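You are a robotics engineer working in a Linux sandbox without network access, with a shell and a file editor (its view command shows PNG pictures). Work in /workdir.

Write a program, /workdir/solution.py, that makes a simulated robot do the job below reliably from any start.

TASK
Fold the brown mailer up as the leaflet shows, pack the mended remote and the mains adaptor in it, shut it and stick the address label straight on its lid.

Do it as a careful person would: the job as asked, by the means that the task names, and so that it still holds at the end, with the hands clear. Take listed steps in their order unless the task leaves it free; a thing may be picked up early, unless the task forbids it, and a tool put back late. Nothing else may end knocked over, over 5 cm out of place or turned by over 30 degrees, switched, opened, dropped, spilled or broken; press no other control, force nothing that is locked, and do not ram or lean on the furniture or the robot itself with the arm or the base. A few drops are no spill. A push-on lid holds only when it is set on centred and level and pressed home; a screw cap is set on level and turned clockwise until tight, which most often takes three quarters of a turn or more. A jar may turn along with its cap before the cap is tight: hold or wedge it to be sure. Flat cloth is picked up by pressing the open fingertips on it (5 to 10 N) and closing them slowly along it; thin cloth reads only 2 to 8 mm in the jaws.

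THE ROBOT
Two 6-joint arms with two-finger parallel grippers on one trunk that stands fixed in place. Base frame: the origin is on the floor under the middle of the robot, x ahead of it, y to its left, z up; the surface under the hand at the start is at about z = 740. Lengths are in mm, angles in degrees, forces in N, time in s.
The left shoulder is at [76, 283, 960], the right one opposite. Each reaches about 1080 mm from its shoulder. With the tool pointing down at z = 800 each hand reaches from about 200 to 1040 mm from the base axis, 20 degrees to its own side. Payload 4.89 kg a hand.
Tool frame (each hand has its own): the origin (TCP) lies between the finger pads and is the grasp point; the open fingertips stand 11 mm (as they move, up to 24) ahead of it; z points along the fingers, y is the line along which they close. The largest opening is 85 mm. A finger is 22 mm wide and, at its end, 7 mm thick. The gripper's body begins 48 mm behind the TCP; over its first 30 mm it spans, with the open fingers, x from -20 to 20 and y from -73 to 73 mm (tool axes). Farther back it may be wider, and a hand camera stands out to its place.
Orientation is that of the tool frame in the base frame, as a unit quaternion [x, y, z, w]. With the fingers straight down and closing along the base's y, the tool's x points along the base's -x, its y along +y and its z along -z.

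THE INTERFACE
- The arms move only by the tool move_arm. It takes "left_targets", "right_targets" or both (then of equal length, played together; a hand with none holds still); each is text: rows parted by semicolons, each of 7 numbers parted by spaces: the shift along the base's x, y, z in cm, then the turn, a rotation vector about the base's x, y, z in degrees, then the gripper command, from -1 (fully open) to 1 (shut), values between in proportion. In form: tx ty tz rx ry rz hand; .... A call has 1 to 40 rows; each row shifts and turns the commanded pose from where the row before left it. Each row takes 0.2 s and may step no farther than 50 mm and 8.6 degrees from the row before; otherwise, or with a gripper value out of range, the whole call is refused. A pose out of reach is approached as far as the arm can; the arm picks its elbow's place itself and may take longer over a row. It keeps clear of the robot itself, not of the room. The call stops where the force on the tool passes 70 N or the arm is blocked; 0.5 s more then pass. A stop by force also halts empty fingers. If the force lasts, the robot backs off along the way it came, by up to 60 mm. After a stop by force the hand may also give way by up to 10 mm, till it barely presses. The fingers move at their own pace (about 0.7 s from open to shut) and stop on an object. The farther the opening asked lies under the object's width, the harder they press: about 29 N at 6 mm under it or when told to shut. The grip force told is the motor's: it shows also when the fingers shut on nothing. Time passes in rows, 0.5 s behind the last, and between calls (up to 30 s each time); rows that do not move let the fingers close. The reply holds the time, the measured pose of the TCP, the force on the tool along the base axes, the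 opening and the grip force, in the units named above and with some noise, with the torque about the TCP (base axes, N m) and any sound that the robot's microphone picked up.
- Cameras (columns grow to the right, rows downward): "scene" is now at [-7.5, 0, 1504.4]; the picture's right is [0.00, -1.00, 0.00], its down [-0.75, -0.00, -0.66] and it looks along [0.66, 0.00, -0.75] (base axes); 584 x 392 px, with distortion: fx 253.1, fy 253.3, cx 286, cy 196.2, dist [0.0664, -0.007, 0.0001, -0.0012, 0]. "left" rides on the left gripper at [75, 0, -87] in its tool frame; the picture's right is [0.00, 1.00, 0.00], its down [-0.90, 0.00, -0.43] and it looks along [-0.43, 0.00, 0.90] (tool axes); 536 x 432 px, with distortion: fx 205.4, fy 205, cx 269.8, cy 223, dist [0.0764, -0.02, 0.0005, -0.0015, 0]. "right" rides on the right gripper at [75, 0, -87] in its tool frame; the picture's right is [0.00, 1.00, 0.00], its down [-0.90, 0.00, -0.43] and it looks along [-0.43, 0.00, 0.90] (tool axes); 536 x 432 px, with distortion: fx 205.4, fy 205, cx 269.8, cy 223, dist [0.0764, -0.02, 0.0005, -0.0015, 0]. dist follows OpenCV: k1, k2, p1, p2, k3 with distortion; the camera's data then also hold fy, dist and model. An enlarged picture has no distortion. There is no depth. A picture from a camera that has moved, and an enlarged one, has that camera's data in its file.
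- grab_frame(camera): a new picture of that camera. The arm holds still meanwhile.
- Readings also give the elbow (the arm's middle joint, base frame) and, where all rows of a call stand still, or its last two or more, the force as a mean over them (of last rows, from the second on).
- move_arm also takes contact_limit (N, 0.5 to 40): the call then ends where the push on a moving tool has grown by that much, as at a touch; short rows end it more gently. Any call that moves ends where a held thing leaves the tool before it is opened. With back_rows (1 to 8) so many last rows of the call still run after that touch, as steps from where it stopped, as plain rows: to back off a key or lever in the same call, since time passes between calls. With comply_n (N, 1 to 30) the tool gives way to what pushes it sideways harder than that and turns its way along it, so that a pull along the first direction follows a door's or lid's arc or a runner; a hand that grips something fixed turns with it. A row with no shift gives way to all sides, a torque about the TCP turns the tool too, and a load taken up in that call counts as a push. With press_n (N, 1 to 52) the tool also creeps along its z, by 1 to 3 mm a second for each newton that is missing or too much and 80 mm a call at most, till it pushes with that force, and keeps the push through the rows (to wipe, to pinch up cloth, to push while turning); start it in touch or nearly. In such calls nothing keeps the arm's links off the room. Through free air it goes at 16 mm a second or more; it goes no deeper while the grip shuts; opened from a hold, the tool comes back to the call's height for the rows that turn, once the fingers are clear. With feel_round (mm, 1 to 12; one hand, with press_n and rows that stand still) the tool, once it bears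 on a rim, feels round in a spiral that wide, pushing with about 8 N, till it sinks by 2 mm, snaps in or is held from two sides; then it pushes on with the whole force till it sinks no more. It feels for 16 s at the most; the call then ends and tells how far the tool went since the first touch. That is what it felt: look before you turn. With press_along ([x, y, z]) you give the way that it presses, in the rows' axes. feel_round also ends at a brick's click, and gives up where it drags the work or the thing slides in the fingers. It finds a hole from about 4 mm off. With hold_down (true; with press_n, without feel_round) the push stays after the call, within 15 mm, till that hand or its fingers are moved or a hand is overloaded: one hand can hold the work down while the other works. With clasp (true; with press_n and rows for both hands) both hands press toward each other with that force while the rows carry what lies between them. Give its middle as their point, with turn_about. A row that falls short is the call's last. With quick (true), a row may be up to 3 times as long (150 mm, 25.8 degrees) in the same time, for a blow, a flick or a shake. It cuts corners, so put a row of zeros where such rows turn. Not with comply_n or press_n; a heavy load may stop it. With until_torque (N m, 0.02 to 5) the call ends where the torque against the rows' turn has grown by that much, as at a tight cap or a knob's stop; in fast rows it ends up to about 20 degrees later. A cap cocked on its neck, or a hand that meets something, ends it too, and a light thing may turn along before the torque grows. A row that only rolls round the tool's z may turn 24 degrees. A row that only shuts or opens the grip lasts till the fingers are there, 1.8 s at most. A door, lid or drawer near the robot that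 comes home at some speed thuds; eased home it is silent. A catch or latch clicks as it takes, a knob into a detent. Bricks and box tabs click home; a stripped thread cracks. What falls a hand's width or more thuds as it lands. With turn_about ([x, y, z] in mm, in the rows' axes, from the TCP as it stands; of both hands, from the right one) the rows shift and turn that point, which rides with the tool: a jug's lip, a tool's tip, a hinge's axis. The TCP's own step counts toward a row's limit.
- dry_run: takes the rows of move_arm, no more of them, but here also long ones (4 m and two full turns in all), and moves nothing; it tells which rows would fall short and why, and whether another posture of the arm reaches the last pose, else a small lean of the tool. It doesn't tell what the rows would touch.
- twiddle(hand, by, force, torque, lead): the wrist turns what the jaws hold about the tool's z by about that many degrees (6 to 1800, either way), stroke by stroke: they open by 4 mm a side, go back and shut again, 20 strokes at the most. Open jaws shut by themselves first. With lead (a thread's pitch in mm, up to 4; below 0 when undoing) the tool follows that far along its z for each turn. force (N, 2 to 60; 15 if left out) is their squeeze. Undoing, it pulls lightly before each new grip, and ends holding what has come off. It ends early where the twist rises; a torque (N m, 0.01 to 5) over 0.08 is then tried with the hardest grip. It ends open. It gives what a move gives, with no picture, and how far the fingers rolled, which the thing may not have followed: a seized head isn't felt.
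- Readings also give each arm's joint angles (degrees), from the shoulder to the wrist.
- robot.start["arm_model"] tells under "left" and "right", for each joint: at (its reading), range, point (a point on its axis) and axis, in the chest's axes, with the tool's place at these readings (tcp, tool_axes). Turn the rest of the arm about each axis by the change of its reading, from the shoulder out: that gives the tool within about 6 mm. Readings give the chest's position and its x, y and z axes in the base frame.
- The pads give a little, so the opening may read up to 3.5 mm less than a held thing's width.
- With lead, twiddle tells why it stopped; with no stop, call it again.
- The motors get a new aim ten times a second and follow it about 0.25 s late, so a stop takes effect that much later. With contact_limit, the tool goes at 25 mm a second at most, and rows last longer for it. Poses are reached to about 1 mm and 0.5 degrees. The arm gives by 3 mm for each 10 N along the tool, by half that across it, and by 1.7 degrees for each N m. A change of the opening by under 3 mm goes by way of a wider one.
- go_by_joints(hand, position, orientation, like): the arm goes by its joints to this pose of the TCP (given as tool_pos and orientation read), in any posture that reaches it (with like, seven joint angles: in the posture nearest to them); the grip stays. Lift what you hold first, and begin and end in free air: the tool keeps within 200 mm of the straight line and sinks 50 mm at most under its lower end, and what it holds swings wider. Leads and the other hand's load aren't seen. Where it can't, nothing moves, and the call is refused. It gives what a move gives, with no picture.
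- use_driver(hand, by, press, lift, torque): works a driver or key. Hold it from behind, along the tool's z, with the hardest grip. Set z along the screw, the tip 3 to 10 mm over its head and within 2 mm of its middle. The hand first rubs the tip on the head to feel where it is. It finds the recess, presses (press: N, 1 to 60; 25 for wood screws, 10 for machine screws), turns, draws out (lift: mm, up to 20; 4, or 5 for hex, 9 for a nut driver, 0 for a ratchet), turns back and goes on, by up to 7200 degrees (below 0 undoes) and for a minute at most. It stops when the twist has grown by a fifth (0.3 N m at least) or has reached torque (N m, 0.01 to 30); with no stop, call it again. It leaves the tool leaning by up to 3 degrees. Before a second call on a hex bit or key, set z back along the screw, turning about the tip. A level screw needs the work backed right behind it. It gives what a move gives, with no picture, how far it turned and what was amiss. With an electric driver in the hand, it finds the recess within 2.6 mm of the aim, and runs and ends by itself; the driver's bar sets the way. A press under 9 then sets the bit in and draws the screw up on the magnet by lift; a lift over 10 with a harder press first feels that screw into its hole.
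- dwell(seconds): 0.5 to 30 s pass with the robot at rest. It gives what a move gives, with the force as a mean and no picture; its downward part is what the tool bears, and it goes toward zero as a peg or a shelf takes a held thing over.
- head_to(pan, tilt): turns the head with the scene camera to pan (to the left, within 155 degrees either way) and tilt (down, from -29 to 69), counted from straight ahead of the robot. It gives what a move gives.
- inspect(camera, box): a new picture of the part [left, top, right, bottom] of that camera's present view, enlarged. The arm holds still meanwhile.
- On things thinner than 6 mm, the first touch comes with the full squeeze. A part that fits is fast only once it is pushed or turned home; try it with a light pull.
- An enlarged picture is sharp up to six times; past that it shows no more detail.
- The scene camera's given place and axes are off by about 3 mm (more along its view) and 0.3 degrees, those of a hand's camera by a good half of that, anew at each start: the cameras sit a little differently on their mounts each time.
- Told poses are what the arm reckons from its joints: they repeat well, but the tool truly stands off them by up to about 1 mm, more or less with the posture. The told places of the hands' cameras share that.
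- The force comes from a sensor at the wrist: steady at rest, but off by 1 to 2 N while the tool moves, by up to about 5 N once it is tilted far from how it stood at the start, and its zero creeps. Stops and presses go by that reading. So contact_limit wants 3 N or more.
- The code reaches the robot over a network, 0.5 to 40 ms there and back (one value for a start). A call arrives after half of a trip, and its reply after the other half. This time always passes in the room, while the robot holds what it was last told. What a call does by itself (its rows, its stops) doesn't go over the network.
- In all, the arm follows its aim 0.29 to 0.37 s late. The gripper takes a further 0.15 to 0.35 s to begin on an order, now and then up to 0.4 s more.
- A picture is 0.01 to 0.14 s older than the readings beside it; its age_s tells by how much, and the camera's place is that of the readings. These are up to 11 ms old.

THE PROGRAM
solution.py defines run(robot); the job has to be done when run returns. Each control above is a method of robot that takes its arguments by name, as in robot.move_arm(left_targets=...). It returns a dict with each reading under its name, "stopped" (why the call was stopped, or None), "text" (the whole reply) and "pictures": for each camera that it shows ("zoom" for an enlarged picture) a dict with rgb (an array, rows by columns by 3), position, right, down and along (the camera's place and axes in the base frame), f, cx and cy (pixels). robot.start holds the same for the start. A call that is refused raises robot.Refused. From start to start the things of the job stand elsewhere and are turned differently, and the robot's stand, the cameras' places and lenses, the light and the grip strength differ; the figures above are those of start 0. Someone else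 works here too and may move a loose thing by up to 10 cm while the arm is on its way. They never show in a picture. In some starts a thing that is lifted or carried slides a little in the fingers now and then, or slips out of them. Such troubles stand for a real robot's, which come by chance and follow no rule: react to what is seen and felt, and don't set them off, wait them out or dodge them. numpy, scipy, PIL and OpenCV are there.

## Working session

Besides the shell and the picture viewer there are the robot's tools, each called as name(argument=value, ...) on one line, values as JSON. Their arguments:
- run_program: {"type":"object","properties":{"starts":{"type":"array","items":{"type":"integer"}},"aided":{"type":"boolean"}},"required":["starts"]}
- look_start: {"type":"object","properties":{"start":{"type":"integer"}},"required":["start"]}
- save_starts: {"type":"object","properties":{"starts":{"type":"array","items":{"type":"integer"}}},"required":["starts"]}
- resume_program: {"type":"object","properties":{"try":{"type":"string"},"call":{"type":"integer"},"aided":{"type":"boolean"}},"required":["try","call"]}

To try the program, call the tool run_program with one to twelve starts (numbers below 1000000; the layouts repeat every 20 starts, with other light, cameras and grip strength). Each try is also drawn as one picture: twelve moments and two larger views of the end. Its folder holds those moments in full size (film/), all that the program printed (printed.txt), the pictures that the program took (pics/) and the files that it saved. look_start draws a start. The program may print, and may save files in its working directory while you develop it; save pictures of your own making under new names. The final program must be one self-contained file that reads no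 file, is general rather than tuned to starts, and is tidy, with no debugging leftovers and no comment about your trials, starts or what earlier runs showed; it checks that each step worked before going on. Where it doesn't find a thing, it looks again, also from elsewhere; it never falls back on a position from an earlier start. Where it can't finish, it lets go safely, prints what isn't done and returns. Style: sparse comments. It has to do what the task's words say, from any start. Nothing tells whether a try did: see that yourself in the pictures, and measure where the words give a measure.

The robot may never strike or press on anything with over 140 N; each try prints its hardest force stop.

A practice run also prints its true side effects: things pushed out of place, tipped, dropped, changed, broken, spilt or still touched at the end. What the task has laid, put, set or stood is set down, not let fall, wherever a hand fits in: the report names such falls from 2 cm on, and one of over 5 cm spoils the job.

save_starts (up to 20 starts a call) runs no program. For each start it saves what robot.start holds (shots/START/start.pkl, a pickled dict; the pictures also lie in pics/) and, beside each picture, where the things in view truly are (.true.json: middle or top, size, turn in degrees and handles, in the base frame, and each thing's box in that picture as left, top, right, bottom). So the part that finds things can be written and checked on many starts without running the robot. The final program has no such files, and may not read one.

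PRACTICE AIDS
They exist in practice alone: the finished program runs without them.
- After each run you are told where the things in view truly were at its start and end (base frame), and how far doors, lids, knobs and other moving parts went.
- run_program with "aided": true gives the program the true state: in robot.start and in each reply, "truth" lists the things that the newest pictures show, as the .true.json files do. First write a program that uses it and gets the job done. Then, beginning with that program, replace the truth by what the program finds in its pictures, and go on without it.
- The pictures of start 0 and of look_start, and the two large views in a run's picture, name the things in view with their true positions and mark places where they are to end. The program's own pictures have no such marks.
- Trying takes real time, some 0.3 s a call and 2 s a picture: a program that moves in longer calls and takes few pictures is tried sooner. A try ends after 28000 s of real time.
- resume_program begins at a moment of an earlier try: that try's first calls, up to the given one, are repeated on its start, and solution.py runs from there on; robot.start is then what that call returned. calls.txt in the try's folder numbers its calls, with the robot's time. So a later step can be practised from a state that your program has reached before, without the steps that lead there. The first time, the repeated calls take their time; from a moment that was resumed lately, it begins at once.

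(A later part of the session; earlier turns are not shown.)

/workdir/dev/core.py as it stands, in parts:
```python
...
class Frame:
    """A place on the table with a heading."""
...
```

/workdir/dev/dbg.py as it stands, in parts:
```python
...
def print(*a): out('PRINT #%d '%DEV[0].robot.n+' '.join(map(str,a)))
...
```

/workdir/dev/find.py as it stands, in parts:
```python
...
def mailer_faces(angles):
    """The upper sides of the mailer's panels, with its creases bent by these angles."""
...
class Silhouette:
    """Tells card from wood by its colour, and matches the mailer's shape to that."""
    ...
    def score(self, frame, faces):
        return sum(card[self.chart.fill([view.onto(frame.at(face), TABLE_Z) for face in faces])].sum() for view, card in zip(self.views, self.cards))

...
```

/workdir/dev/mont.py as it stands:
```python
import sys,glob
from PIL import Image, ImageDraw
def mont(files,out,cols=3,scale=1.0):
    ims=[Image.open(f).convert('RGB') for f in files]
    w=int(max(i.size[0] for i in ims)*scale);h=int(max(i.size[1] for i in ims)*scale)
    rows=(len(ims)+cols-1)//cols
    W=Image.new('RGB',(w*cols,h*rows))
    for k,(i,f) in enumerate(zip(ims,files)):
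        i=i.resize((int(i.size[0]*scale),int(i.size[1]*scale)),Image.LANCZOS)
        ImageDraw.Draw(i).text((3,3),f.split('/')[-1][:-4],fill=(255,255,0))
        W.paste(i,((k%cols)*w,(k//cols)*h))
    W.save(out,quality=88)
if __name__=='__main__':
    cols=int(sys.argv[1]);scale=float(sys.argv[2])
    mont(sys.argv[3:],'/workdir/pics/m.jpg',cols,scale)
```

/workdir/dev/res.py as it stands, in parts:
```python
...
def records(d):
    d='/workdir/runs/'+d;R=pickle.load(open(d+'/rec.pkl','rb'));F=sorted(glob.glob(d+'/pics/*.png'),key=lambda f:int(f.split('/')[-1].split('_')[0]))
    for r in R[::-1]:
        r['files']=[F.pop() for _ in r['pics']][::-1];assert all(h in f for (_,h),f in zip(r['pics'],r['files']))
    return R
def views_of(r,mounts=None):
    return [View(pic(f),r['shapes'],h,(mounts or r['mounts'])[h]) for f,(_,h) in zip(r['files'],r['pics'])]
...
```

View /workdir/runs/067_start27/film.png

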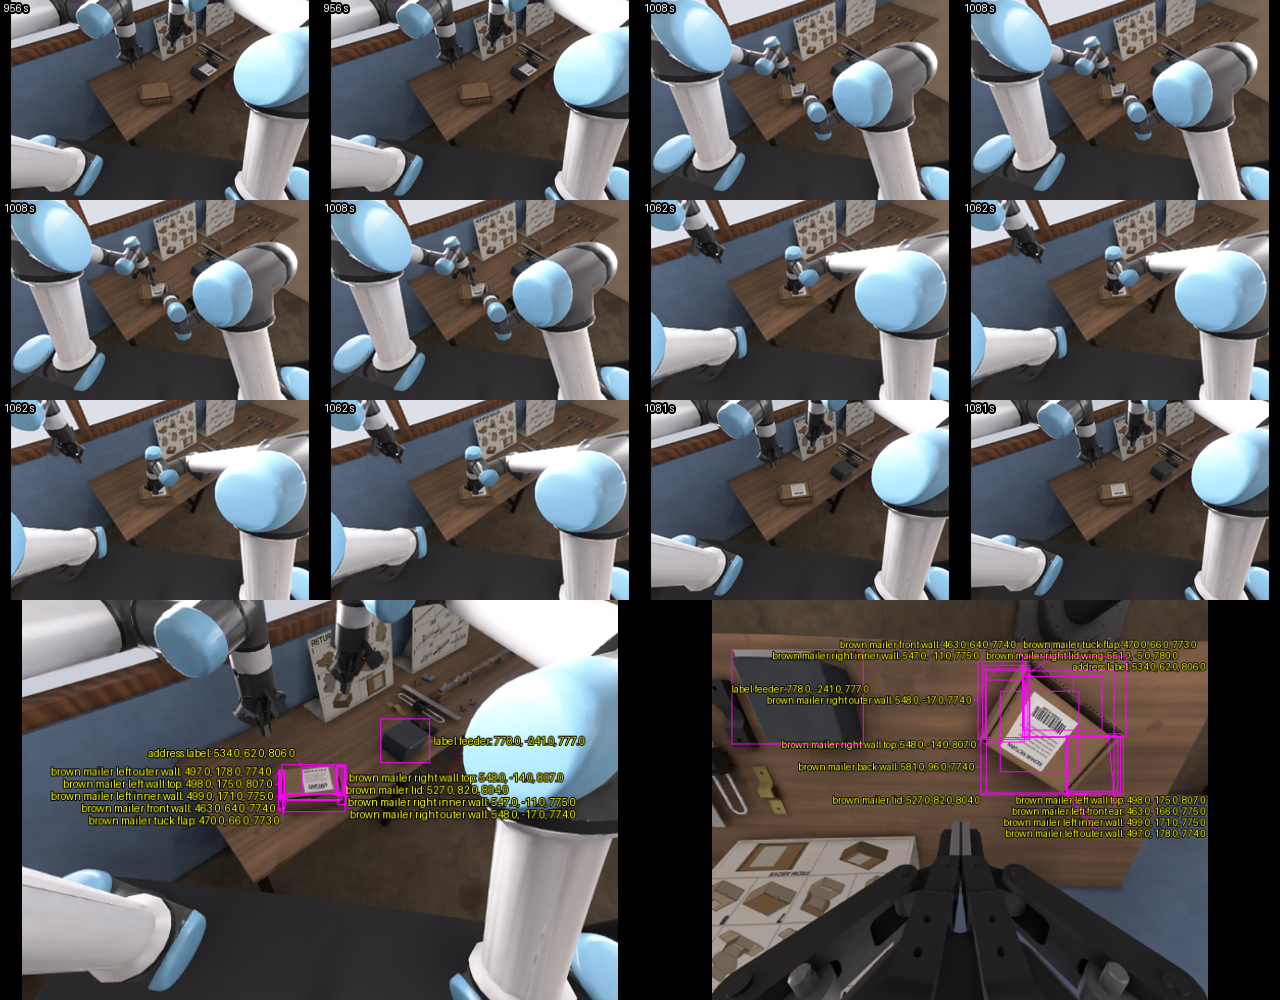

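```bash
cd /workdir/dev; cat see.py find.py; cat off.py
```

```text
TABLE_Z, TABLE_DEPTH = 740.0, 560.0
BRIGHT, WARM, YELLOW = np.eye(3)
CARD = BRIGHT + 4 * YELLOW


class View:
    """A picture as maps of brightness, warmth and yellowness; NaN where the arms are in the way."""

    def __init__(self, picture, arms, camera='scene', mount=np.zeros(6)):
        self.told = vec(*picture['position']), vec(picture['right'], picture['down'], picture['along'])
        self.camera = camera
        self.remount(mount)
        self.focal = vec(picture['f'], picture.get('fy', picture['f']))
        self.middle = vec(picture['cx'], picture['cy'])
        self.lens = vec(*picture.get('dist', (0, 0, 0, 0, 0)))
        r, g, b = np.log(picture['rgb'].astype(np.float32) + 4).transpose(2, 0, 1)
        self.maps = np.dstack([g, cv2.GaussianBlur(r - b, (0, 0), 0.7), cv2.GaussianBlur(2 * g - r - b, (0, 0), 0.9)])
        flat = (np.dstack(np.meshgrid(*map(np.arange, g.shape[::-1]))) - self.middle) / self.focal
        flat = cv2.undistortPoints(flat.reshape(-1, 1, 2), np.eye(3), self.lens).reshape(flat.shape)
        rays = np.dstack([flat, np.ones(g.shape)]) @ self.axes
        rays /= np.linalg.norm(rays, axis=-1, keepdims=True)
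        for *centre, radius in arms:
            off = centre - self.eye
            if off @ off > 70 ** 2:
                self.maps[rays @ off > math.sqrt(max(0, off @ off - (radius * 1.1 + 6) ** 2))] = np.nan

    def remount(self, mount):
        """Corrects the told place by a shift and a turn in the camera's own axes."""
        eye, axes = self.told
        self.mount, self.eye, self.axes = mount, eye + mount[:3] @ axes, turn(*mount[3:]).T @ axes

    def pixels(self, points):
        d = (points - self.eye) @ self.axes.T
        flat = d[..., :2] / np.maximum(d[..., 2:], 1.0)
        x, y = np.moveaxis(flat * np.minimum(1, 1.75 / (np.linalg.norm(flat, axis=-1, keepdims=True) + 1e-9)), -1, 0)
        k1, k2, p1, p2, k3 = self.lens
        r = x * x + y * y
        s = 1 + r * (k1 + r * (k2 + r * k3))
        return np.stack([x * s + 2 * p1 * x * y + p2 * (r + 2 * x * x),
                         y * s + 2 * p2 * x * y + p1 * (r + 2 * y * y)], -1) * self.focal + self.middle

    def sample(self, pixels):
        return cv2.remap(self.maps, pixels.astype(np.float32), None, cv2.INTER_LINEAR, borderValue=(np.nan,) * 3)

    def read(self, points):
        """The maps at a 2D array of points."""
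        return self.sample(self.pixels(points))

    def onto(self, points, z):
        """Where the lines of sight through the points meet a level plane."""
        rays = points - self.eye
        return self.eye + rays * ((z - self.eye[2]) / np.minimum(rays[..., 2:], -1.0))


class Chart:
    """A grid of square cells on the table."""

    def __init__(self, frame, low, high, cell):
        self.frame, self.low, self.cell = frame, vec(*low), cell
        self.u, self.v = np.meshgrid(np.arange(low[0], high[0], cell), np.arange(low[1], high[1], cell))

    def points(self, height=0.0):
        return self.frame.at(np.dstack([self.u, self.v, self.u * 0 + height]))

    def cells(self, points):
        return (self.frame.local(points)[..., :2] - self.low) / self.cell

    def fill(self, polygons, grow=0.0):
        mask = np.zeros(self.u.shape, np.uint8)
        for polygon in polygons:
            cv2.fillPoly(mask, [np.round(self.cells(polygon) * 16).astype(np.int32)], 1, shift=4)
        return self.distance(mask) <= grow if grow else mask > 0

    def distance(self, mask):
        return cv2.distanceTransform((mask == 0).astype(np.uint8), cv2.DIST_L2, 5) * self.cell

    def pick(self, grid, points):
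        at = np.round(self.cells(points)).astype(int)
        return grid[np.clip(at[..., 1], 0, grid.shape[0] - 1), np.clip(at[..., 0], 0, grid.shape[1] - 1)]


def find_table(views):
    """The table's front left corner, from the corner that its warm wood makes with the cold wall behind it."""
    chart = Chart(Frame(550, 0, TABLE_Z, 0), (-900, -900), (900, 900), 4.0)
    warmth = [view.read(chart.points()) @ WARM for view in views]
    middle = (chart.u.shape[0] - 1) / 2

    def best(yaw):
        spin = cv2.getRotationMatrix2D((middle, middle), yaw, 1)
        score = 0
        for w in warmth:
            w = cv2.warpAffine(w, spin, w.shape, borderValue=np.nan)
            back, end = (np.clip(np.nan_to_num(np.roll(w, k, axis) - np.roll(w, -k, axis)) - 0.3, 0, None) for k, axis in ((3, 0), (-3, 1)))
            score = score + np.sqrt(np.maximum(cv2.blur(back, (110, 1), anchor=(0, 0)) * cv2.blur(end, (1, 60), anchor=(0, 59)), 0))
        _, top, _, at = cv2.minMaxLoc(score)
        return top, yaw, (vec(*at) - middle) * chart.cell

    rough = max(map(best, np.arange(-180.0, 0.0, 2.0)), key=lambda found: found[0])[1]
    score, yaw, corner = max(map(best, rough + np.arange(-2, 2.1, 0.5)), key=lambda found: found[0])
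    if score < 0.08:
        return None
    return Frame(*Frame(*chart.frame.o - (2, 2, 0), yaw).at((corner[0], corner[1] - TABLE_DEPTH, 0))[:2], TABLE_Z, yaw)


def rectangle(width, length, height=0.0, v=0.0):
    return vec((-1, -1, 0), (1, -1, 0), (1, 1, 0), (-1, 1, 0)) * (width / 2, length / 2, 0) + (0, v, height)


def block(width, length, height, v=0.0):
    foot, top = rectangle(width, length, 0, v), rectangle(width, length, height, v)
    return [vec(foot[k - 1], foot[k], top[k], top[k - 1]) for k in range(4)] + [top]


def beads(polygon, step):
    """Points along a polygon's sides, the way each side runs, and its number."""
    found = []
    for k, (a, b) in enumerate(zip(polygon, np.roll(polygon, -1, 0))):
        n = max(1, round(np.linalg.norm(b - a) / step))
        found += [(a + (b - a) * (i + 0.5) / n, unit(b - a), k) for i in range(n)]
    return [np.array(column) for column in zip(*found)]


def search(views, chart, feature, points, normals, groups, yaws):
    """The place on the chart where the feature falls off across an outline, in its weakest group of points too."""
    slopes = []
    for view in views:
        slope = np.dstack(np.gradient(view.read(chart.points(points[:, 2].mean())) @ feature)[::-1])
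        slopes.append(slope / np.sqrt(dot(slope, slope) + 0.08 ** 2))
    slope = np.nansum(slopes, 0) / np.maximum(np.isfinite(slopes).sum(0), 1)
    slope = cv2.GaussianBlur(slope.astype(np.float32), (0, 0), 1.0)
    half = int(np.linalg.norm(points[:, :2], axis=1).max() / chart.cell) + 2
    best = -np.inf, None
    for yaw in yaws:
        cells = np.round(points @ turn(z=-yaw) / chart.cell).astype(int) + half
        scores = []
        for group in np.unique(groups):
            kernel, mine = np.zeros((2 * half + 1, 2 * half + 1, 2), np.float32), groups == group
            np.add.at(kernel, (cells[mine, 1], cells[mine, 0]), -(normals[mine] @ turn(z=-yaw))[:, :2] / mine.sum())
            scores.append(sum(cv2.filter2D(slope[..., k], -1, kernel[..., k], borderType=cv2.BORDER_CONSTANT) for k in (0, 1)))
        _, score, _, (i, j) = cv2.minMaxLoc(0.7 * np.min(scores, 0) + 0.3 * np.mean(scores, 0))
        if score > best[0]:
            best = score, Frame(*chart.frame.at((chart.u[j, i], chart.v[j, i], 0)), chart.frame.yaw + yaw)
    return best


def rim(view, frame, faces, chosen):
    """Points on the visible edges of the chosen faces, and their outward direction in the picture."""
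    painted = np.full(2 * np.array(view.maps.shape[:2]), len(faces), np.uint8)
    lows = vec(*[face[:, 2].min() for face in faces], -np.inf)
    for k in sorted(range(len(faces)), key=lambda k: (k in chosen and lows[k] > 10, faces[k][:, 2].max())):
        outline = np.vstack([np.linspace(a, b, 5) for a, b in zip(faces[k], np.roll(faces[k], -1, 0))])
        cv2.fillPoly(painted, [np.round(view.pixels(frame.at(outline)) * 32).astype(np.int32)], k, shift=4)
    found = []
    for k in chosen:
        points, along, _ = beads(faces[k], 6.0)
        at = view.pixels(frame.at(points))
        along = view.pixels(frame.at(points + along)) - at
        normals = along[:, ::-1] * (1, -1) / np.sqrt(dot(along, along) + 1e-9)
        normals *= np.sign(dot(normals, at - view.pixels(frame.at(faces[k].mean(0)))))
        inner, outer = (cv2.remap(painted, ((at + normals * d) * 2)[None].astype(np.float32), None, cv2.INTER_NEAREST, borderValue=len(faces))[0]
                        for d in (-1.2, 3.0))
        keep = np.isin(inner, chosen) & ~np.isin(outer, chosen) & (lows[outer] < lows[k] - 30)
        found.append((points[keep], normals[keep]))
    return [np.concatenate(column) for column in zip(*found)]


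def edges(view, points, normals, feature, reach):
    """For the points in sight: how many mm off the feature's steepest fall lies, and how that depends on the point."""
    at = view.pixels(points)
    change = np.hstack([dot(view.pixels(points + move) - at, normals) for move in np.eye(3)])
    scale = np.hypot(change[:, 0], change[:, 1]) + 1e-9
    step = np.clip(reach * scale / 8, 0.3, None)
    ticks = np.arange(-12, 13)
    profile = view.sample(at[:, None] + normals[:, None] * (step[:, None] * ticks)[..., None]) @ feature
    fall = profile[:, :-6] - profile[:, 6:] + 2 * (profile[:, 2:-4] - profile[:, 4:-2])
    seen = np.isfinite(fall).all(1) & (scale > 0.1)
    fall = np.nan_to_num(fall)
    top = np.argmax(fall[:, 1:-1] * (1 - 0.4 * (ticks[4:-4] / 8) ** 2), 1) + 1
    a, b, c = (fall[np.arange(len(top)), top + k] for k in (-1, 0, 1))
    off = (top - 9 + np.clip((c - a) / (2 * (2 * b - a - c) + 1e-6), -0.5, 0.5)) * step / scale
    return seen, off, change / scale[:, None], b, scale


class Fit:
    """Shifts and turns a frame till the edges of the chosen faces lie on edges in the pictures.
    With learn, the cameras' mounts are fitted too."""

    def __init__(self, views, frame, faces, chosen, feature, reaches=(12, 7, 4, 3), learn=False):
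        self.frame, self.found = frame, np.zeros(0, bool)
        for reach in reaches:
            rows = [row for view in views for row in self.measure(view, faces, chosen, feature, reach, learn)]
            if not rows:
                break
            off, change, steep, scale = (np.concatenate(column) for column in zip(*rows))
            mounts = [next((v.mount for v in views if v.camera == hand), np.zeros(6)) * learn for hand in HANDS]
            prior = np.diag(vec(0.3, 0.3, 0.3, 3, *2 * [0.2, 0.2, 0.2, 20, 20, 20]))
            trust = np.clip(steep / 0.25 - 0.4, 0, 1) * np.minimum(scale, 1.0) ** 2
            move = np.zeros(16)
            for width in reach * vec(1, 0.6, 0.4, 0.3, 0.3):
                weighted = change.T * trust / (1 + ((off - change @ move) / width) ** 2) ** 2
                move = np.linalg.solve(weighted @ change + prior, weighted @ off - prior @ vec(0, 0, 0, 0, *mounts[0], *mounts[1]))
            self.frame = Frame(*self.frame.o + (move[0], move[1], 0), self.frame.yaw + math.degrees(move[2] / 100))
            self.found = (steep > 0.15) & (np.abs(off - change @ move) < 1.5 + 1 / scale)
            for view in views if learn else ():
                view.remount(view.mount + move[4:].reshape(2, 6)[HANDS.index(view.camera)])

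    def measure(self, view, faces, chosen, feature, reach, learn):
        points, normals = rim(view, self.frame, faces, chosen)
        if len(points):
            points = self.frame.at(points)
            seen, off, slope, steep, scale = edges(view, points, normals, feature, reach)
            camera = -np.hstack([slope @ view.axes.T, np.radians(np.cross(points - view.eye, slope) @ view.axes.T)]) * learn
            change = np.hstack([slope[:, :2], np.cross(points - self.frame.o, slope)[:, 2:] / 100, 1 / scale[:, None],
                                *(camera * (view.camera == hand) for hand in HANDS)])
            yield off[seen], change[seen], steep[seen], scale[seen]

    def share(self):
        """How much of the edges in sight was found; NaN where too little is in sight."""
        return self.found.mean() if len(self.found) >= 12 else np.nan


PANELS = {'base': (None, None, rectangle(201.8, 118)[:, :2]),
          'front': ('base', (0, -1, 59), vec((-97.5, -59), (-97.5, -124), (97.5, -124), (97.5, -59))),
          'back': ('base', (0, 1, 59), vec((-97.5, 59), (97.5, 59), (97.5, 124), (-97.5, 124))),
          'lid': ('back', (0, 1, 124), rectangle(178.6, 114.5, v=181.25)[:, :2]),
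          'flap': ('lid', (0, 1, 238.5), vec((-85, 238.5), (85, 238.5), (85, 275), (78.5, 290), (63, 296.5), (-63, 296.5), (-78.5, 290), (-85, 275)))}
for s in (-1, 1):
    PANELS['wing', s] = 'lid', (s, 0, 89.3), vec((89.3, 126), (100, 128), (110, 133), (125, 146), (145, 174), (145, 211), (89.3, 231)) * (s, 1)
    PANELS['wall', s] = 'base', (s, 0, 100.9), vec((100.9, -60.3), (165.8, -60.3), (165.8, 60.3), (100.9, 60.3)) * (s, 1)
    PANELS['top', s] = ('wall', s), (s, 0, 165.8), vec((164.3, -59), (174.1, -59), (174.1, 59), (164.3, 59)) * (s, 1)
    PANELS['inner', s] = ('top', s), (s, 0, 172.6), vec((172.6, -56), (236, -53), (236, 53), (172.6, 56)) * (s, 1)
    for e in (-1, 1):
        PANELS['ear', s, e] = ('front', 'back')[e > 0], (s, 0, 97.4), vec((97.4, 62), (148, 62), (151.7, 66), (151.7, 106), (126.5, 120), (97.4, 122)) * (s, e)
NAMES = list(PANELS)


def mailer_faces(angles):
    """The upper sides of the mailer's panels, with its creases bent by these angles."""
    faces = []
    for name, (_, _, outline) in PANELS.items():
        face = np.column_stack([outline, np.zeros(len(outline))])
        while name != 'base':
            parent, (u, v, far), _ = PANELS[name]
            out = vec(u, v, 0)
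            face = (face - out * far) @ turn(*np.cross(out, UP) * angles.get(name, 0)).T + out * far
            name = parent
        faces.append(face + UP * 3)
    return faces


def find_blank(views, table):
    """Looks for the flat mailer's outline all over the table."""
    chart = Chart(HERE, (-400, -400), (400, 400), 2.0)
    card = cv2.GaussianBlur(cv2.erode(np.float32(chart.fill(mailer_faces({}), 2)), np.ones((3, 3))), (0, 0), 1.5)
    j, i = max(cv2.findContours(np.uint8(card > 0.5), cv2.RETR_EXTERNAL, cv2.CHAIN_APPROX_NONE)[0], key=len)[::3, 0].T[::-1]
    normals = -np.column_stack([*(slope[j, i] for slope in np.gradient(card)[::-1]), 0 * i])
    points = np.column_stack([chart.u[j, i], chart.v[j, i], 0 * i])
    return search(views, Chart(table, (-120, -120), (900, 620), 5.0), CARD, points, normals / np.sqrt(dot(normals, normals) + 1e-12), 0 * i,
                  np.arange(0, 360, 2.5))[1]


class Silhouette:
    """Tells card from wood by its colour, and matches the mailer's shape to that."""

    def __init__(self, views, table):
        self.views, self.chart = views, Chart(table, (0, 0), (850, 760), 2.5)
        yellows = [view.read(self.chart.points()) @ YELLOW for view in views]
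        self.cards = [np.nan_to_num(np.clip((y - np.nanpercentile(y[self.chart.v < TABLE_DEPTH], 35) - 0.045) / 0.025, -1, 1)) for y in yellows]

    def score(self, frame, faces):
        return sum(card[self.chart.fill([view.onto(frame.at(face), TABLE_Z) for face in faces])].sum() for view, card in zip(self.views, self.cards))

    def place(self, frame, angles):
        faces = mailer_faces(angles)
        for step in (50, 25, 12, 6, 3):
            for _ in range(8):
                near = [frame] + [frame.moved(*step * k * way) for way in np.diag((1, 1, 0.3)) for k in (-1, 1)]
                frame = max(near, key=lambda place: self.score(place, faces))
                if frame is near[0]:
                    break
        return frame

    def bends(self, frame, angles, loose):
        """The angles with those of the loose creases read anew. Creases that are about flat are left out."""
        def merit(read):
            return self.score(frame, mailer_faces(read)) - sum(min(100, 4 * abs(read.get(name, 0) - angles.get(name, 0))) for name in loose)

        trials = [range(-84, 92, 7) if name == 'lid' else range(0, 113, 7) for name in loose]
        best = max([angles] + [angles | dict(zip(loose, rough)) for rough in itertools.product(*(t[::3] for t in trials))], key=merit)
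        for name, fine in zip(loose, trials):
            best = max((best | {name: a} for a in fine), key=merit)
        return {name: angle for name, angle in best.items() if name not in loose or abs(angle) > 10}


def find_block(views, table, size, feature, period=180):
    points, along, sides = beads(rectangle(*size), 4.0)
    inner = (np.abs(points[:, :2]) < vec(*size[:2]) / 2 - 6).any(1)
    chart = Chart(table, (-20, -60), (900, TABLE_DEPTH + 10), 4.0)
    return search(views, chart, feature, points[inner], np.cross(along, UP)[inner], sides[inner], np.arange(0, period, 4.0))


def is_sure(name, angles):
    """Whether a panel's place is known well enough to fit: it lies flat, or a locked side holds it."""
    locked = [angles.get(('wall', s), 0) > 75 and angles.get(('inner', s)) == 90 for s in (-1, 1)]
    if all(locked) and name in ('front', 'back'):
        return True
    while name != 'base':
        if angles.get(name, 0) and not (name[0] in ('wall', 'top', 'inner') and locked[name[1] > 0]):
            return False
        name = PANELS[name][0]
    return True


def fit_item(views, guess, name):
    return Fit(views, guess, block(*ITEMS[name]), range(5), -WARM, (10, 7, 5, 4, 3))


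def find_label(views, table):
    """The white square, turned so that its feeder lies behind it."""
    _, square = find_block(views, table, (92, 92, LABEL[0, 2]), BRIGHT, 90)
    behind = Chart(HERE, (-50, 55), (51, 91), 5.0).points(LABEL[0, 2])

    def warmth(place):
        values = vec(*[view.read(place.at(behind)) @ WARM for view in views])
        return np.nanmean(values) if np.isfinite(values).any() else np.inf

    fit = Fit(views, min((square.moved(0, 0, a) for a in (0, 90, 180, 270)), key=warmth), [LABEL], [0], BRIGHT, (6, 4, 3))
    return fit.frame if fit.share() > 0.75 else None
# offline access to recorded looks
import sys,pickle,time
sys.path.insert(0,'/workdir/dev')
exec(''.join(open('/workdir/dev/%s.py'%n).read() for n in('core','see','find','plan','work','job','res')))
from mont import mont
np.set_printoptions(precision=1,suppress=True,linewidth=200)
FULL={'remote':'mended remote','adaptor':'mains adaptor','label':'address label','box':'brown mailer'}
def true(r,n='box'):
    t=r['truth'].get(FULL[n]);return t and Frame(*t['centre'][:2],740.,t['yaw'])
def err(f,t,per=360): return '%s%+.1f'%(f.local(t.o)[:2],wrap(t.yaw-f.yaw,per)) if t and f else '-'
KEY={'front':'fW','back':'bW','lid':'Lid','flap':'T'}
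for s_,n_ in((-1,'L'),(1,'R')): KEY.update({('wing',s_):n_+'Lidw',('wall',s_):n_+'oW',('top',s_):n_+'Wt',('inner',s_):n_+'iW',('ear',s_,-1):n_+'fE',('ear',s_,1):n_+'bE'})
def true_angles(r): return {k:r['ang'].get(v,0) for k,v in KEY.items()}
def draw(f,view,frame=None,faces=(),scale=2,crop=None):
    im=cv2.resize(np.array(Image.open(f).convert('RGB')),None,fx=scale,fy=scale,interpolation=cv2.INTER_CUBIC)
    for face in faces:
        o=np.vstack([np.linspace(a,b,5) for a,b in zip(face,np.roll(face,-1,0))])
        cv2.polylines(im,[np.round(((view.pixels(frame.at(o))+.5)*scale-.5)*16).astype(np.int32)],True,(0,255,0),1,cv2.LINE_AA,4)
    if crop:
        c=(view.pixels(frame.at((0,20,40)))*scale).astype(int);im=np.pad(im,((crop,crop),(crop,crop),(0,0)))[max(0,c[1]):max(0,c[1])+2*crop,max(0,c[0]):max(0,c[0])+2*crop]
    return im
def sheet(ims,cols):
    h=max(i.shape[0] for i in ims);w=max(i.shape[1] for i in ims);S=np.zeros((h*-(-len(ims)//cols),w*cols,3),np.uint8)
    for k,i in enumerate(ims): S[k//cols*h:k//cols*h+i.shape[0],k%cols*w:k%cols*w+i.shape[1]]=i
    Image.fromarray(S).save('/workdir/pics/m.jpg',quality=88)
```

```bash
cd /workdir/runs; grep -h 'read #.* Lid' 064_start*/log.txt 065*/log.txt 066*/log.txt | grep -v bW | cut -c1-60 | paste - - - | head -20
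```

```text
 read #517 Lid 91/93	 read #586 Lid 91/93	 read #622 Lid 91/91
 read #706 Lid 91/91	 read #507 Lid 91/91	 read #575 Lid 91/91
 read #468 Lid 91/96	 read #536 Lid 91/96	 read #444 Lid 91/95
 read #452 Lid 91/95	 read #521 Lid 91/96	 read #628 Lid 91/91
 read #700 Lid 91/91	 read #475 Lid 91/93	 read #543 Lid 91/93
 read #555 Lid 91/91	 read #622 Lid 91/91	 read #556 Lid 91/91
 read #626 Lid 91/91	 read #604 Lid 91/91	 read #672 Lid 91/91
```

```bash
cd /workdir/dev; cat > t21.py <<'E'
from off import *
import glob
for d in sys.argv[1:]:
    r=records(d)[-1];views=views_of(r);table=Frame(*r['table']);S=Silhouette(views,table);box=Frame(*r['box'])
    a=r['angles'];base=S.score(box,mailer_faces(a|{'lid':90}))
    print(d,r['where'][-30:],[int(S.score(box,mailer_faces(a|{'lid':l}))-base) for l in (0,21,42,56,63,70,77,84,91)],int(base))
E
python3 t21.py 067_start27 064_start{22,23,24,26,30,32,36,37,38} 2>&1 | cut -c1-150
```

```text
067_start27 label_on_lid/overview/overview [-7076, -2981, -1717, -777, -317, -82, 60, 0, 0] 3472
064_start22 label_on_lid/overview/overview [-7258, -2645, -1715, -876, -416, -136, 22, 0, 0] 4940
064_start23 label_on_lid/overview/overview [-6687, -3398, -1849, -1016, -613, -464, -135, 0, 0] 3210
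064_start24 label_on_lid/overview/overview [-7186, -2576, -1573, -1126, -729, -321, -29, 0, 0] 3589
064_start26 label_on_lid/overview/overview [-7251, -2618, -1404, -565, -247, -93, -28, 0, 0] 3794
064_start30 label_on_lid/overview/overview [-7040, -2495, -1531, -728, -307, -140, 20, 0, 0] 3558
064_start32 label_on_lid/overview/overview [-7085, -3904, -2118, -1068, -706, -506, -215, 0, 0] 3453
064_start36 label_on_lid/overview/overview [-7293, -2398, -1499, -1045, -723, -280, -26, 0, 0] 3790
064_start37 label_on_lid/overview/overview [-7088, -3894, -2090, -1063, -620, -464, -138, 0, 0] 3742
064_start38 label_on_lid/overview/overview [-6838, -3645, -1857, -902, -577, -382, -130, 1, 0] 3486
```

```bash
cd /workdir/dev; mkdir -p ../bak/dev_run068; cp core.py see.py find.py plan.py work.py job.py dbg.py res.py ../bak/dev_run068/; ./mk.sh dbg
```

```text
1683 ../solution.py
```

run_program(starts=[40,41,42,43,44,45,47,49,52,53,55,59], aided=true)

```text
start 40: the program ran to its end; ended at 1050 s after 517 calls; force stops 0; side effects: none; picture: runs/068_start40/film.png
truly, at the start (base frame, mm): brown mailer middle [606.0, 53.0, 741.0], turned -104.0 degrees; mended remote middle [622.0, 327.0, 748.0], turned -84.0 degrees; brown mailer inside top [610.0, 52.0, 743.0], turned -104.0 degrees; mains adaptor middle [760.0, 282.0, 751.0], turned -24.0 degrees; address label middle [665.0, -315.0, 815.0], turned -101.0 degrees; brown mailer right inner wall middle [556.0, -146.0, 741.0], turned to 0.0 degrees (shut 90.0, open 0.0); brown mailer right wall top middle [565.0, -111.0, 741.0], turned to 0.0 degrees (shut 90.0, open 0.0); brown mailer right outer wall middle [573.0, -77.0, 741.0], turned to -0.0 degrees (shut 90.0, open 0.0); brown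 mailer right back ear middle [663.0, -89.0, 741.0], turned to 0.0 degrees (shut 90.0, open 0.0); label feeder middle [701.0, -322.0, 777.0], turned -101.0 degrees; brown mailer right front ear middle [488.0, -45.0, 741.0], turned to -0.0 degrees (shut 90.0, open 0.0); brown mailer right lid wing middle [755.0, -101.0, 741.0], turned to 0.0 degrees (shut 90.0, open 0.0); brown mailer back wall middle [695.0, 31.0, 741.0], turned to -0.0 degrees (shut 90.0, open 0.0); brown mailer left inner wall middle [655.0, 252.0, 741.0], turned to 0.0 degrees (shut 90.0, open 0.0); brown mailer front wall middle [517.0, 75.0, 741.0], turned to 0.0 degrees (shut 90.0, open 0.0); brown mailer lid middle [782.0, 9.0, 741.0], turned to -0.0 degrees (shut 90.0, open 0.0)
truly, at the end (base frame, mm): brown mailer middle [573.0, 44.0, 741.0], turned -94.0 degrees; address label middle [573.0, 23.0, 806.0], turned -95.0 degrees; brown mailer left wall top middle [579.0, 142.0, 806.0], turned to 91.3 degrees (shut 90.0, open 0.0); brown mailer right wall top middle [566.0, -53.0, 807.0], turned to 83.5 degrees (shut 90.0, open 0.0); brown mailer left lid wing middle [579.0, 132.0, 780.0], turned to 93.6 degrees (shut 90.0, open 0.0); brown mailer right lid wing middle [567.0, -45.0, 780.0], turned to 89.5 degrees (shut 90.0, open 0.0); brown mailer lid middle [573.0, 44.0, 804.0], turned to 91.2 degrees (shut 90.0, open 0.0); brown mailer left outer wall middle [580.0, 145.0, 774.0], turned to 89.6 degrees (shut 90.0, open 0.0); brown mailer left inner wall middle [579.0, 138.0, 774.0], turned to 88.1 degrees (shut 90.0, open 0.0); brown mailer right inner wall middle [566.0, -50.0, 775.0], turned to 95.9 degrees (shut 90.0, open 0.0); brown mailer right outer wall middle [565.0, -57.0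, 774.0], turned to 89.6 degrees (shut 90.0, open 0.0); brown mailer left front ear middle [544.0, 144.0, 775.0], turned to 89.5 degrees (shut 90.0, open 0.0); brown mailer right front ear middle [530.0, -51.0, 775.0], turned to 89.5 degrees (shut 90.0, open 0.0); brown mailer back wall middle [631.0, 40.0, 774.0], turned to 91.2 degrees (shut 90.0, open 0.0); brown mailer tuck flap middle [516.0, 48.0, 773.0], turned to 88.3 degrees (shut 90.0, open 0.0); brown mailer front wall middle [511.0, 48.0, 774.0], turned to 85.1 degrees (shut 90.0, open 0.0)
truly, parts that move: brown mailer right inner wall turns from 90 (shut) to 0 (open) degrees: 0 at the start, 0 to 110.5 on the way, 95.9 at the end; brown mailer right wall top turns from 90 (shut) to 0 (open) degrees: 0 at the start, 0 to 89.7 on the way, 83.5 at the end; brown mailer right outer wall turns from 90 (shut) to 0 (open) degrees: -0 at the start, -0 to 90.1 on the way, 89.6 at the end; brown mailer right back ear turns from 90 (shut) to 0 (open) degrees: 0 at the start, -63.3 to 150.1 on the way, 89.5 at the end; brown mailer right front ear turns from 90 (shut) to 0 (open) degrees: -0 at the start, -22.3 to 150.5 on the way, 89.5 at the end; brown mailer right lid wing turns from 90 (shut) to 0 (open) degrees: 0 at the start, 0 to 160.4 on the way, 89.5 at the end; brown mailer back wall turns from 90 (shut) to 0 (open) degrees: -0 at the start, -0.1 to 156.5 on the way, 91.2 at the end; brown mailer left inner wall turns from 90 (shut) to 0 (open) degrees: 0 at the start, 0 to 134.5 on the way, 88.1 at the end

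start 41: the program ran to its end; ended at 1229 s after 610 calls; force stops 1, the hardest at 70 N; side effects: none; picture: runs/068_start41/film.png
truly, at the start (base frame, mm): brown mailer middle [626.0, 85.0, 741.0], turned -51.0 degrees; mended remote middle [556.0, 398.0, 748.0], turned -31.0 degrees; brown mailer inside top [629.0, 87.0, 743.0], turned -51.0 degrees; mains adaptor middle [365.0, 296.0, 751.0], turned -59.0 degrees; address label middle [869.0, -36.0, 815.0], turned -62.0 degrees; brown mailer left inner wall middle [497.0, 244.0, 741.0], turned to 0.0 degrees (shut 90.0, open 0.0); brown mailer right front ear middle [634.0, -68.0, 741.0], turned to -0.0 degrees (shut 90.0, open 0.0); brown mailer left wall top middle [519.0, 217.0, 741.0], turned to 0.0 degrees (shut 90.0, open 0.0); brown mailer front wall middle [555.0, 27.0, 741.0], turned to 0.0 degrees (shut 90.0, open 0.0); brown mailer left back ear middle [618.0, 238.0, 741.0], turned to 0.0 degrees (shut 90.0, open 0.0); brown mailer left outer wall middle [542.0, 189.0, 741.0], turned to -0.0 degrees (shut 90.0, open 0.0); brown mailer right outer wall middle [710.0, -19.0, 741.0], turned to -0.0 degrees (shut 90.0, open 0.0); brown mailer right wall top middle [732.0, -47.0, 741.0], turned to 0.0 degrees (shut 90.0, open 0.0); brown mailer left lid wing middle [696.0, 288.0, 741.0], turned to 0.0 degrees (shut 90.0, open 0.0); brown mailer right inner wall middle [755.0, -74.0, 741.0], turned to 0.0 degrees (shut 90.0, open 0.0); brown mailer left front ear middle [478.0, 124.0, 741.0], turned to -0.0 degrees (shut 90.0, open 0.0)
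truly, at the end (base frame, mm): address label middle [539.0, 105.0, 806.0], turned -104.0 degrees; brown mailer left wall top middle [567.0, 221.0, 807.0], turned to 84.0 degrees (shut 90.0, open 0.0); brown mailer lid middle [544.0, 126.0, 804.0], turned to 91.1 degrees (shut 90.0, open 0.0); brown mailer left front ear middle [533.0, 229.0, 775.0], turned to 89.5 degrees (shut 90.0, open 0.0); brown mailer front wall middle [484.0, 141.0, 774.0], turned to 85.8 degrees (shut 90.0, open 0.0); brown mailer tuck flap middle [489.0, 140.0, 773.0], turned to 88.4 degrees (shut 90.0, open 0.0); brown mailer left inner wall middle [566.0, 217.0, 775.0], turned to 95.3 degrees (shut 90.0, open 0.0); brown mailer right wall top middle [520.0, 31.0, 807.0], turned to 80.1 degrees (shut 90.0, open 0.0); brown mailer left outer wall middle [568.0, 224.0, 774.0], turned to 89.6 degrees (shut 90.0, open 0.0); brown mailer back wall middle [600.0, 112.0, 774.0], turned to 91.2 degrees (shut 90.0, open 0.0); brown mailer right lid wing middle [522.0, 39.0, 780.0], turned to 90.3 degrees (shut 90.0, open 0.0); brown mailer right inner wall middle [521.0, 35.0, 776.0], turned to 99.1 degrees (shut 90.0, open 0.0); brown mailer right outer wall middle [519.0, 28.0, 774.0], turned to 89.7 degrees (shut 90.0, open 0.0); brown mailer right front ear middle [486.0, 40.0, 775.0], turned to 89.5 degrees (shut 90.0, open 0.0); label feeder middle [902.0, -19.0, 777.0], turned -62.0 degrees
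truly, parts that move: brown mailer left inner wall turns from 90 (shut) to 0 (open) degrees: 0 at the start, 0 to 110.5 on the way, 95.3 at the end; brown mailer right front ear turns from 90 (shut) to 0 (open) degrees: -0 at the start, -19.8 to 150.5 on the way, 89.5 at the end; brown mailer left wall top turns from 90 (shut) to 0 (open) degrees: 0 at the start, -0.3 to 94.5 on the way, 84 at the end; brown mailer front wall turns from 90 (shut) to 0 (open) degrees: 0 at the start, 0 to 143.6 on the way, 85.8 at the end; brown mailer left back ear turns from 90 (shut) to 0 (open) degrees: 0 at the start, -55.1 to 150.8 on the way, 89.5 at the end; brown mailer left outer wall turns from 90 (shut) to 0 (open) degrees: -0 at the start, -0 to 90.4 on the way, 89.6 at the end; brown mailer right outer wall turns from 90 (shut) to 0 (open) degrees: -0 at the start, -0 to 90.3 on the way, 89.7 at the end; brown mailer right wall top turns from 90 (shut) to 0 (open) degrees: 0 at the start, -0.1 to 81.2 on the way, 80.1 at the end

start 42: the program ran to its end; ended at 1152 s after 592 calls; force stops 0; side effects: none; picture: runs/068_start42/film.png
truly, at the start (base frame, mm): brown mailer middle [636.0, -42.0, 741.0], turned -25.0 degrees; mended remote middle [407.0, 119.0, 748.0], turned 126.0 degrees; brown mailer inside top [638.0, -39.0, 743.0], turned -25.0 degrees; mains adaptor middle [527.0, 221.0, 751.0], turned -167.0 degrees; address label middle [838.0, -332.0, 815.0], turned -32.0 degrees; brown mailer left lid wing middle [609.0, 171.0, 741.0], turned to 0.0 degrees (shut 90.0, open 0.0); brown mailer tuck flap middle [748.0, 201.0, 741.0], turned to -0.0 degrees (shut 90.0, open 0.0); brown mailer lid middle [712.0, 123.0, 741.0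], turned to -0.0 degrees (shut 90.0, open 0.0); brown mailer left back ear middle [561.0, 91.0, 741.0], turned to 0.0 degrees (shut 90.0, open 0.0); brown mailer front wall middle [598.0, -125.0, 741.0], turned to 0.0 degrees (shut 90.0, open 0.0); brown mailer left front ear middle [486.0, -73.0, 741.0], turned to -0.0 degrees (shut 90.0, open 0.0); brown mailer back wall middle [674.0, 41.0, 741.0], turned to -0.0 degrees (shut 90.0, open 0.0); brown mailer right front ear middle [711.0, -176.0, 741.0], turned to -0.0 degrees (shut 90.0, open 0.0); brown mailer left outer wall middle [515.0, 13.0, 741.0], turned to -0.0 degrees (shut 90.0, open 0.0); brown mailer left wall top middle [482.0, 28.0, 741.0], turned to 0.0 degrees (shut 90.0, open 0.0); brown mailer right lid wing middle [815.0, 76.0, 741.0], turned to 0.0 degrees (shut 90.0, open 0.0)
truly, at the end (base frame, mm): brown mailer middle [531.0, -72.0, 741.0], turned -65.0 degrees; address label middle [542.0, -87.0, 806.0], turned -64.0 degrees; brown mailer left wall top middle [489.0, 16.0, 807.0], turned to 88.5 degrees (shut 90.0, open 0.0); brown mailer right wall top middle [572.0, -161.0, 807.0], turned to 80.5 degrees (shut 90.0, open 0.0); brown mailer left lid wing middle [494.0, 8.0, 780.0], turned to 93.6 degrees (shut 90.0, open 0.0); brown mailer lid middle [531.0, -72.0, 804.0], turned to 91.2 degrees (shut 90.0, open 0.0); brown mailer left outer wall middle [488.0, 19.0, 774.0], turned to 89.6 degrees (shut 90.0, open 0.0); brown mailer left inner wall middle [491.0, 13.0, 775.0], turned to 90.9 degrees (shut 90.0, open 0.0); brown mailer left front ear middle [457.0, 1.0, 775.0], turned to 89.5 degrees (shut 90.0, open 0.0); brown mailer right lid wing middle [569.0, -153.0, 780.0],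 turned to 89.8 degrees (shut 90.0, open 0.0); brown mailer right inner wall middle [571.0, -157.0, 776.0], turned to 98.7 degrees (shut 90.0, open 0.0); brown mailer right outer wall middle [574.0, -164.0, 774.0], turned to 89.6 degrees (shut 90.0, open 0.0); brown mailer right front ear middle [540.0, -176.0, 775.0], turned to 89.5 degrees (shut 90.0, open 0.0); brown mailer back wall middle [584.0, -47.0, 774.0], turned to 91.1 degrees (shut 90.0, open 0.0); brown mailer tuck flap middle [480.0, -96.0, 773.0], turned to 88.3 degrees (shut 90.0, open 0.0); brown mailer front wall middle [475.0, -98.0, 774.0], turned to 84.5 degrees (shut 90.0, open 0.0)
truly, parts that move: brown mailer left lid wing turns from 90 (shut) to 0 (open) degrees: 0 at the start, 0 to 159.7 on the way, 93.6 at the end; brown mailer tuck flap turns from 90 (shut) to 0 (open) degrees: -0 at the start, -0 to 101 on the way, 88.3 at the end; brown mailer lid turns from 90 (shut) to 0 (open) degrees: -0 at the start, -110.7 to 91.2 on the way, 91.2 at the end; brown mailer left back ear turns from 90 (shut) to 0 (open) degrees: 0 at the start, -57.4 to 150.1 on the way, 89.5 at the end; brown mailer front wall turns from 90 (shut) to 0 (open) degrees: 0 at the start, 0 to 143.4 on the way, 84.5 at the end; brown mailer left front ear turns from 90 (shut) to 0 (open) degrees: -0 at the start, -19.2 to 150.3 on the way, 89.5 at the end; brown mailer back wall turns from 90 (shut) to 0 (open) degrees: -0 at the start, -0.1 to 154.7 on the way, 91.1 at the end; brown mailer right front ear turns from 90 (shut) to 0 (open) degrees: -0 at the start, -19.2 to 149.5 on the way, 89.5 at the end

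start 43: the program ran to its end; ended at 1382 s after 682 calls; force stops 1, the hardest at 70 N; side effects: none; picture: runs/068_start43/film.png
truly, at the start (base frame, mm): brown mailer middle [406.0, -357.0, 741.0], turned -128.0 degrees; mended remote middle [281.0, -109.0, 748.0], turned 95.0 degrees; brown mailer inside top [409.0, -359.0, 743.0], turned -128.0 degrees; mains adaptor middle [654.0, -196.0, 751.0], turned 176.0 degrees; address label middle [394.0, -762.0, 815.0], turned -55.0 degrees; brown mailer right back ear middle [402.0, -510.0, 741.0], turned to 0.0 degrees (shut 90.0, open 0.0); brown mailer left inner wall middle [531.0, -195.0, 741.0], turned to 0.0 degrees (shut 90.0, open 0.0); brown mailer right lid wing middle [481.0, -558.0, 741.0], turned to 0.0 degrees (shut 90.0, open 0.0); brown mailer left front ear middle [410.0, -204.0, 741.0], turned to -0.0 degrees (shut 90.0, open 0.0); label feeder middle [425.0, -741.0, 777.0], turned -55.0 degrees; brown mailer left wall top middle [509.0, -223.0, 741.0], turned to 0.0 degrees (shut 90.0, open 0.0); brown mailer left outer wall middle [487.0, -251.0, 741.0], turned to -0.0 degrees (shut 90.0, open 0.0); brown mailer right wall top middle [303.0, -491.0, 741.0], turned to 0.0 degrees (shut 90.0, open 0.0); brown mailer right outer wall middle [325.0, -463.0, 741.0], turned to -0.0 degrees (shut 90.0, open 0.0); brown mailer right inner wall middle [281.0, -519.0, 741.0], turned to 0.0 degrees (shut 90.0, open 0.0); brown mailer back wall middle [479.0, -413.0, 741.0], turned to -0.0 degrees (shut 90.0, open 0.0)
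truly, at the end (base frame, mm): address label middle [413.0, -252.0, 806.0], turned -150.0 degrees; brown mailer left wall top middle [514.0, -199.0, 807.0], turned to 85.0 degrees (shut 90.0, open 0.0); brown mailer lid middle [429.0, -247.0, 804.0], turned to 91.1 degrees (shut 90.0, open 0.0); brown mailer left front ear middle [497.0, -169.0, 774.0], turned to 89.5 degrees (shut 90.0, open 0.0); brown mailer front wall middle [399.0, -193.0, 774.0], turned to 86.0 degrees (shut 90.0, open 0.0); brown mailer left inner wall middle [511.0, -201.0, 775.0], turned to 94.4 degrees (shut 90.0, open 0.0); brown mailer tuck flap middle [401.0, -197.0, 773.0], turned to 88.4 degrees (shut 90.0, open 0.0); brown mailer left outer wall middle [517.0, -198.0, 774.0], turned to 89.6 degrees (shut 90.0, open 0.0); brown mailer right wall top middle [343.0, -294.0, 807.0], turned to 85.5 degrees (shut 90.0, open 0.0); brown mailer back wall middle [457.0, -298.0, 774.0], turned to 91.2 degrees (shut 90.0, open 0.0); brown mailer right lid wing middle [351.0, -291.0, 780.0], turned to 90.6 degrees (shut 90.0, open 0.0); brown mailer right inner wall middle [347.0, -292.0, 775.0], turned to 93.8 degrees (shut 90.0, open 0.0); brown mailer right outer wall middle [341.0, -296.0, 774.0], turned to 89.6 degrees (shut 90.0, open 0.0); brown mailer right front ear middle [327.0, -264.0, 774.0], turned to 89.5 degrees (shut 90.0, open 0.0); label feeder middle [425.0, -742.0, 777.0], turned -55.0 degrees
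truly, parts that move: brown mailer right back ear turns from 90 (shut) to 0 (open) degrees: 0 at the start, -62.7 to 150.6 on the way, 89.5 at the end; brown mailer left inner wall turns from 90 (shut) to 0 (open) degrees: 0 at the start, 0 to 109.9 on the way, 94.4 at the end; brown mailer right lid wing turns from 90 (shut) to 0 (open) degrees: 0 at the start, 0 to 160.6 on the way, 90.6 at the end; brown mailer left front ear turns from 90 (shut) to 0 (open) degrees: -0 at the start, -23 to 149.8 on the way, 89.5 at the end; brown mailer left wall top turns from 90 (shut) to 0 (open) degrees: 0 at the start, -0.4 to 92.4 on the way, 85 at the end; brown mailer left outer wall turns from 90 (shut) to 0 (open) degrees: -0 at the start, -0.1 to 89.9 on the way, 89.6 at the end; brown mailer right wall top turns from 90 (shut) to 0 (open) degrees: 0 at the start, 0 to 93.8 on the way, 85.5 at the end; brown mailer right outer wall turns from 90 (shut) to 0 (open) degrees: -0 at the start, -0 to 90.4 on the way, 89.6 at the end

start 44: the program ran to its end; ended at 1203 s after 644 calls; force stops 0; side effects: none; picture: runs/068_start44/film.png
truly, at the start (base frame, mm): brown mailer middle [611.0, 32.0, 741.0], turned -108.0 degrees; mended remote middle [547.0, 298.0, 748.0], turned -6.0 degrees; brown mailer inside top [615.0, 30.0, 743.0], turned -108.0 degrees; mains adaptor middle [792.0, 224.0, 751.0], turned -134.0 degrees; address label middle [761.0, -295.0, 815.0], turned -88.0 degrees; brown mailer right back ear middle [659.0, -114.0, 741.0], turned to 0.0 degrees (shut 90.0, open 0.0); brown mailer right wall top middle [559.0, -130.0, 741.0], turned to 0.0 degrees (shut 90.0, open 0.0); brown mailer right lid wing middle [750.0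, -132.0, 741.0], turned to 0.0 degrees (shut 90.0, open 0.0); brown mailer right outer wall middle [570.0, -95.0, 741.0], turned to -0.0 degrees (shut 90.0, open 0.0); brown mailer right inner wall middle [549.0, -163.0, 741.0], turned to 0.0 degrees (shut 90.0, open 0.0); brown mailer left inner wall middle [674.0, 226.0, 741.0], turned to 0.0 degrees (shut 90.0, open 0.0); brown mailer left wall top middle [663.0, 193.0, 741.0], turned to 0.0 degrees (shut 90.0, open 0.0); label feeder middle [798.0, -294.0, 777.0], turned -88.0 degrees; brown mailer back wall middle [699.0, 4.0, 741.0], turned to -0.0 degrees (shut 90.0, open 0.0); brown mailer left outer wall middle [652.0, 159.0, 741.0], turned to -0.0 degrees (shut 90.0, open 0.0); brown mailer lid middle [784.0, -24.0, 741.0], turned to -0.0 degrees (shut 90.0, open 0.0)
truly, at the end (base frame, mm): brown mailer middle [575.0, 40.0, 741.0], turned -95.0 degrees; address label middle [581.0, 18.0, 806.0], turned -95.0 degrees; brown mailer left wall top middle [584.0, 137.0, 807.0], turned to 86.3 degrees (shut 90.0, open 0.0); brown mailer right wall top middle [566.0, -58.0, 807.0], turned to 83.1 degrees (shut 90.0, open 0.0); brown mailer left lid wing middle [589.0, 127.0, 780.0], turned to 93.1 degrees (shut 90.0, open 0.0); brown mailer right lid wing middle [572.0, -50.0, 780.0], turned to 90.0 degrees (shut 90.0, open 0.0); brown mailer lid middle [580.0, 39.0, 804.0], turned to 95.3 degrees (shut 90.0, open 0.0); brown mailer left outer wall middle [584.0, 140.0, 774.0], turned to 89.5 degrees (shut 90.0, open 0.0); brown mailer left inner wall middle [584.0, 133.0, 775.0], turned to 93.1 degrees (shut 90.0, open 0.0); brown mailer right inner wall middle [566.0, -54.0, 775.0], turned to 96.2 degrees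 (shut 90.0, open 0.0); brown mailer right outer wall middle [565.0, -61.0, 774.0], turned to 89.6 degrees (shut 90.0, open 0.0); brown mailer left front ear middle [549.0, 140.0, 775.0], turned to 89.5 degrees (shut 90.0, open 0.0); brown mailer right front ear middle [530.0, -54.0, 775.0], turned to 89.5 degrees (shut 90.0, open 0.0); brown mailer back wall middle [635.0, 34.0, 774.0], turned to 87.0 degrees (shut 90.0, open 0.0); brown mailer tuck flap middle [521.0, 45.0, 773.0], turned to 83.7 degrees (shut 90.0, open 0.0); brown mailer front wall middle [513.0, 45.0, 774.0], turned to 84.8 degrees (shut 90.0, open 0.0)
truly, parts that move: brown mailer right back ear turns from 90 (shut) to 0 (open) degrees: 0 at the start, -57.8 to 150 on the way, 89.5 at the end; brown mailer right wall top turns from 90 (shut) to 0 (open) degrees: 0 at the start, 0 to 83.9 on the way, 83.1 at the end; brown mailer right lid wing turns from 90 (shut) to 0 (open) degrees: 0 at the start, 0 to 158.9 on the way, 90 at the end; brown mailer right outer wall turns from 90 (shut) to 0 (open) degrees: -0 at the start, -0 to 90.3 on the way, 89.6 at the end; brown mailer right inner wall turns from 90 (shut) to 0 (open) degrees: 0 at the start, 0 to 116.7 on the way, 96.2 at the end; brown mailer left inner wall turns from 90 (shut) to 0 (open) degrees: 0 at the start, -0.1 to 110.2 on the way, 93.1 at the end; brown mailer left wall top turns from 90 (shut) to 0 (open) degrees: 0 at the start, 0 to 93.1 on the way, 86.3 at the end; brown mailer back wall turns from 90 (shut) to 0 (open) degrees: -0 at the start, -0.1 to 154.8 on the way, 87 at the end

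start 45: the program ran to its end; ended at 1186 s after 627 calls; force stops 0; side effects: none; picture: runs/068_start45/film.png
truly, at the start (base frame, mm): brown mailer middle [558.0, 63.0, 741.0], turned -50.0 degrees; mended remote middle [373.0, 256.0, 748.0], turned -43.0 degrees; brown mailer inside top [561.0, 66.0, 743.0], turned -50.0 degrees; mains adaptor middle [519.0, 354.0, 751.0], turned -106.0 degrees; address label middle [874.0, -186.0, 815.0], turned -24.0 degrees; brown mailer right front ear middle [568.0, -90.0, 741.0], turned to -0.0 degrees (shut 90.0, open 0.0); brown mailer left lid wing middle [625.0, 267.0, 741.0], turned to 0.0 degrees (shut 90.0, open 0.0); brown mailer left back ear middle [548.0, 216.0, 741.0], turned to 0.0 degrees (shut 90.0, open 0.0); brown mailer right wall top middle [667.0, -67.0, 741.0], turned to 0.0 degrees (shut 90.0, open 0.0); brown mailer right outer wall middle [644.0, -39.0, 741.0], turned to -0.0 degrees (shut 90.0, open 0.0); brown mailer right inner wall middle [689.0, -94.0, 741.0], turned to 0.0 degrees (shut 90.0, open 0.0); brown mailer front wall middle [488.0, 4.0, 741.0], turned to 0.0 degrees (shut 90.0, open 0.0); brown mailer left inner wall middle [427.0, 220.0, 741.0], turned to 0.0 degrees (shut 90.0, open 0.0); brown mailer left wall top middle [449.0, 193.0, 741.0], turned to 0.0 degrees (shut 90.0, open 0.0); brown mailer left outer wall middle [472.0, 165.0, 741.0], turned to -0.0 degrees (shut 90.0, open 0.0); brown mailer lid middle [697.0, 179.0, 741.0], turned to -0.0 degrees (shut 90.0, open 0.0)
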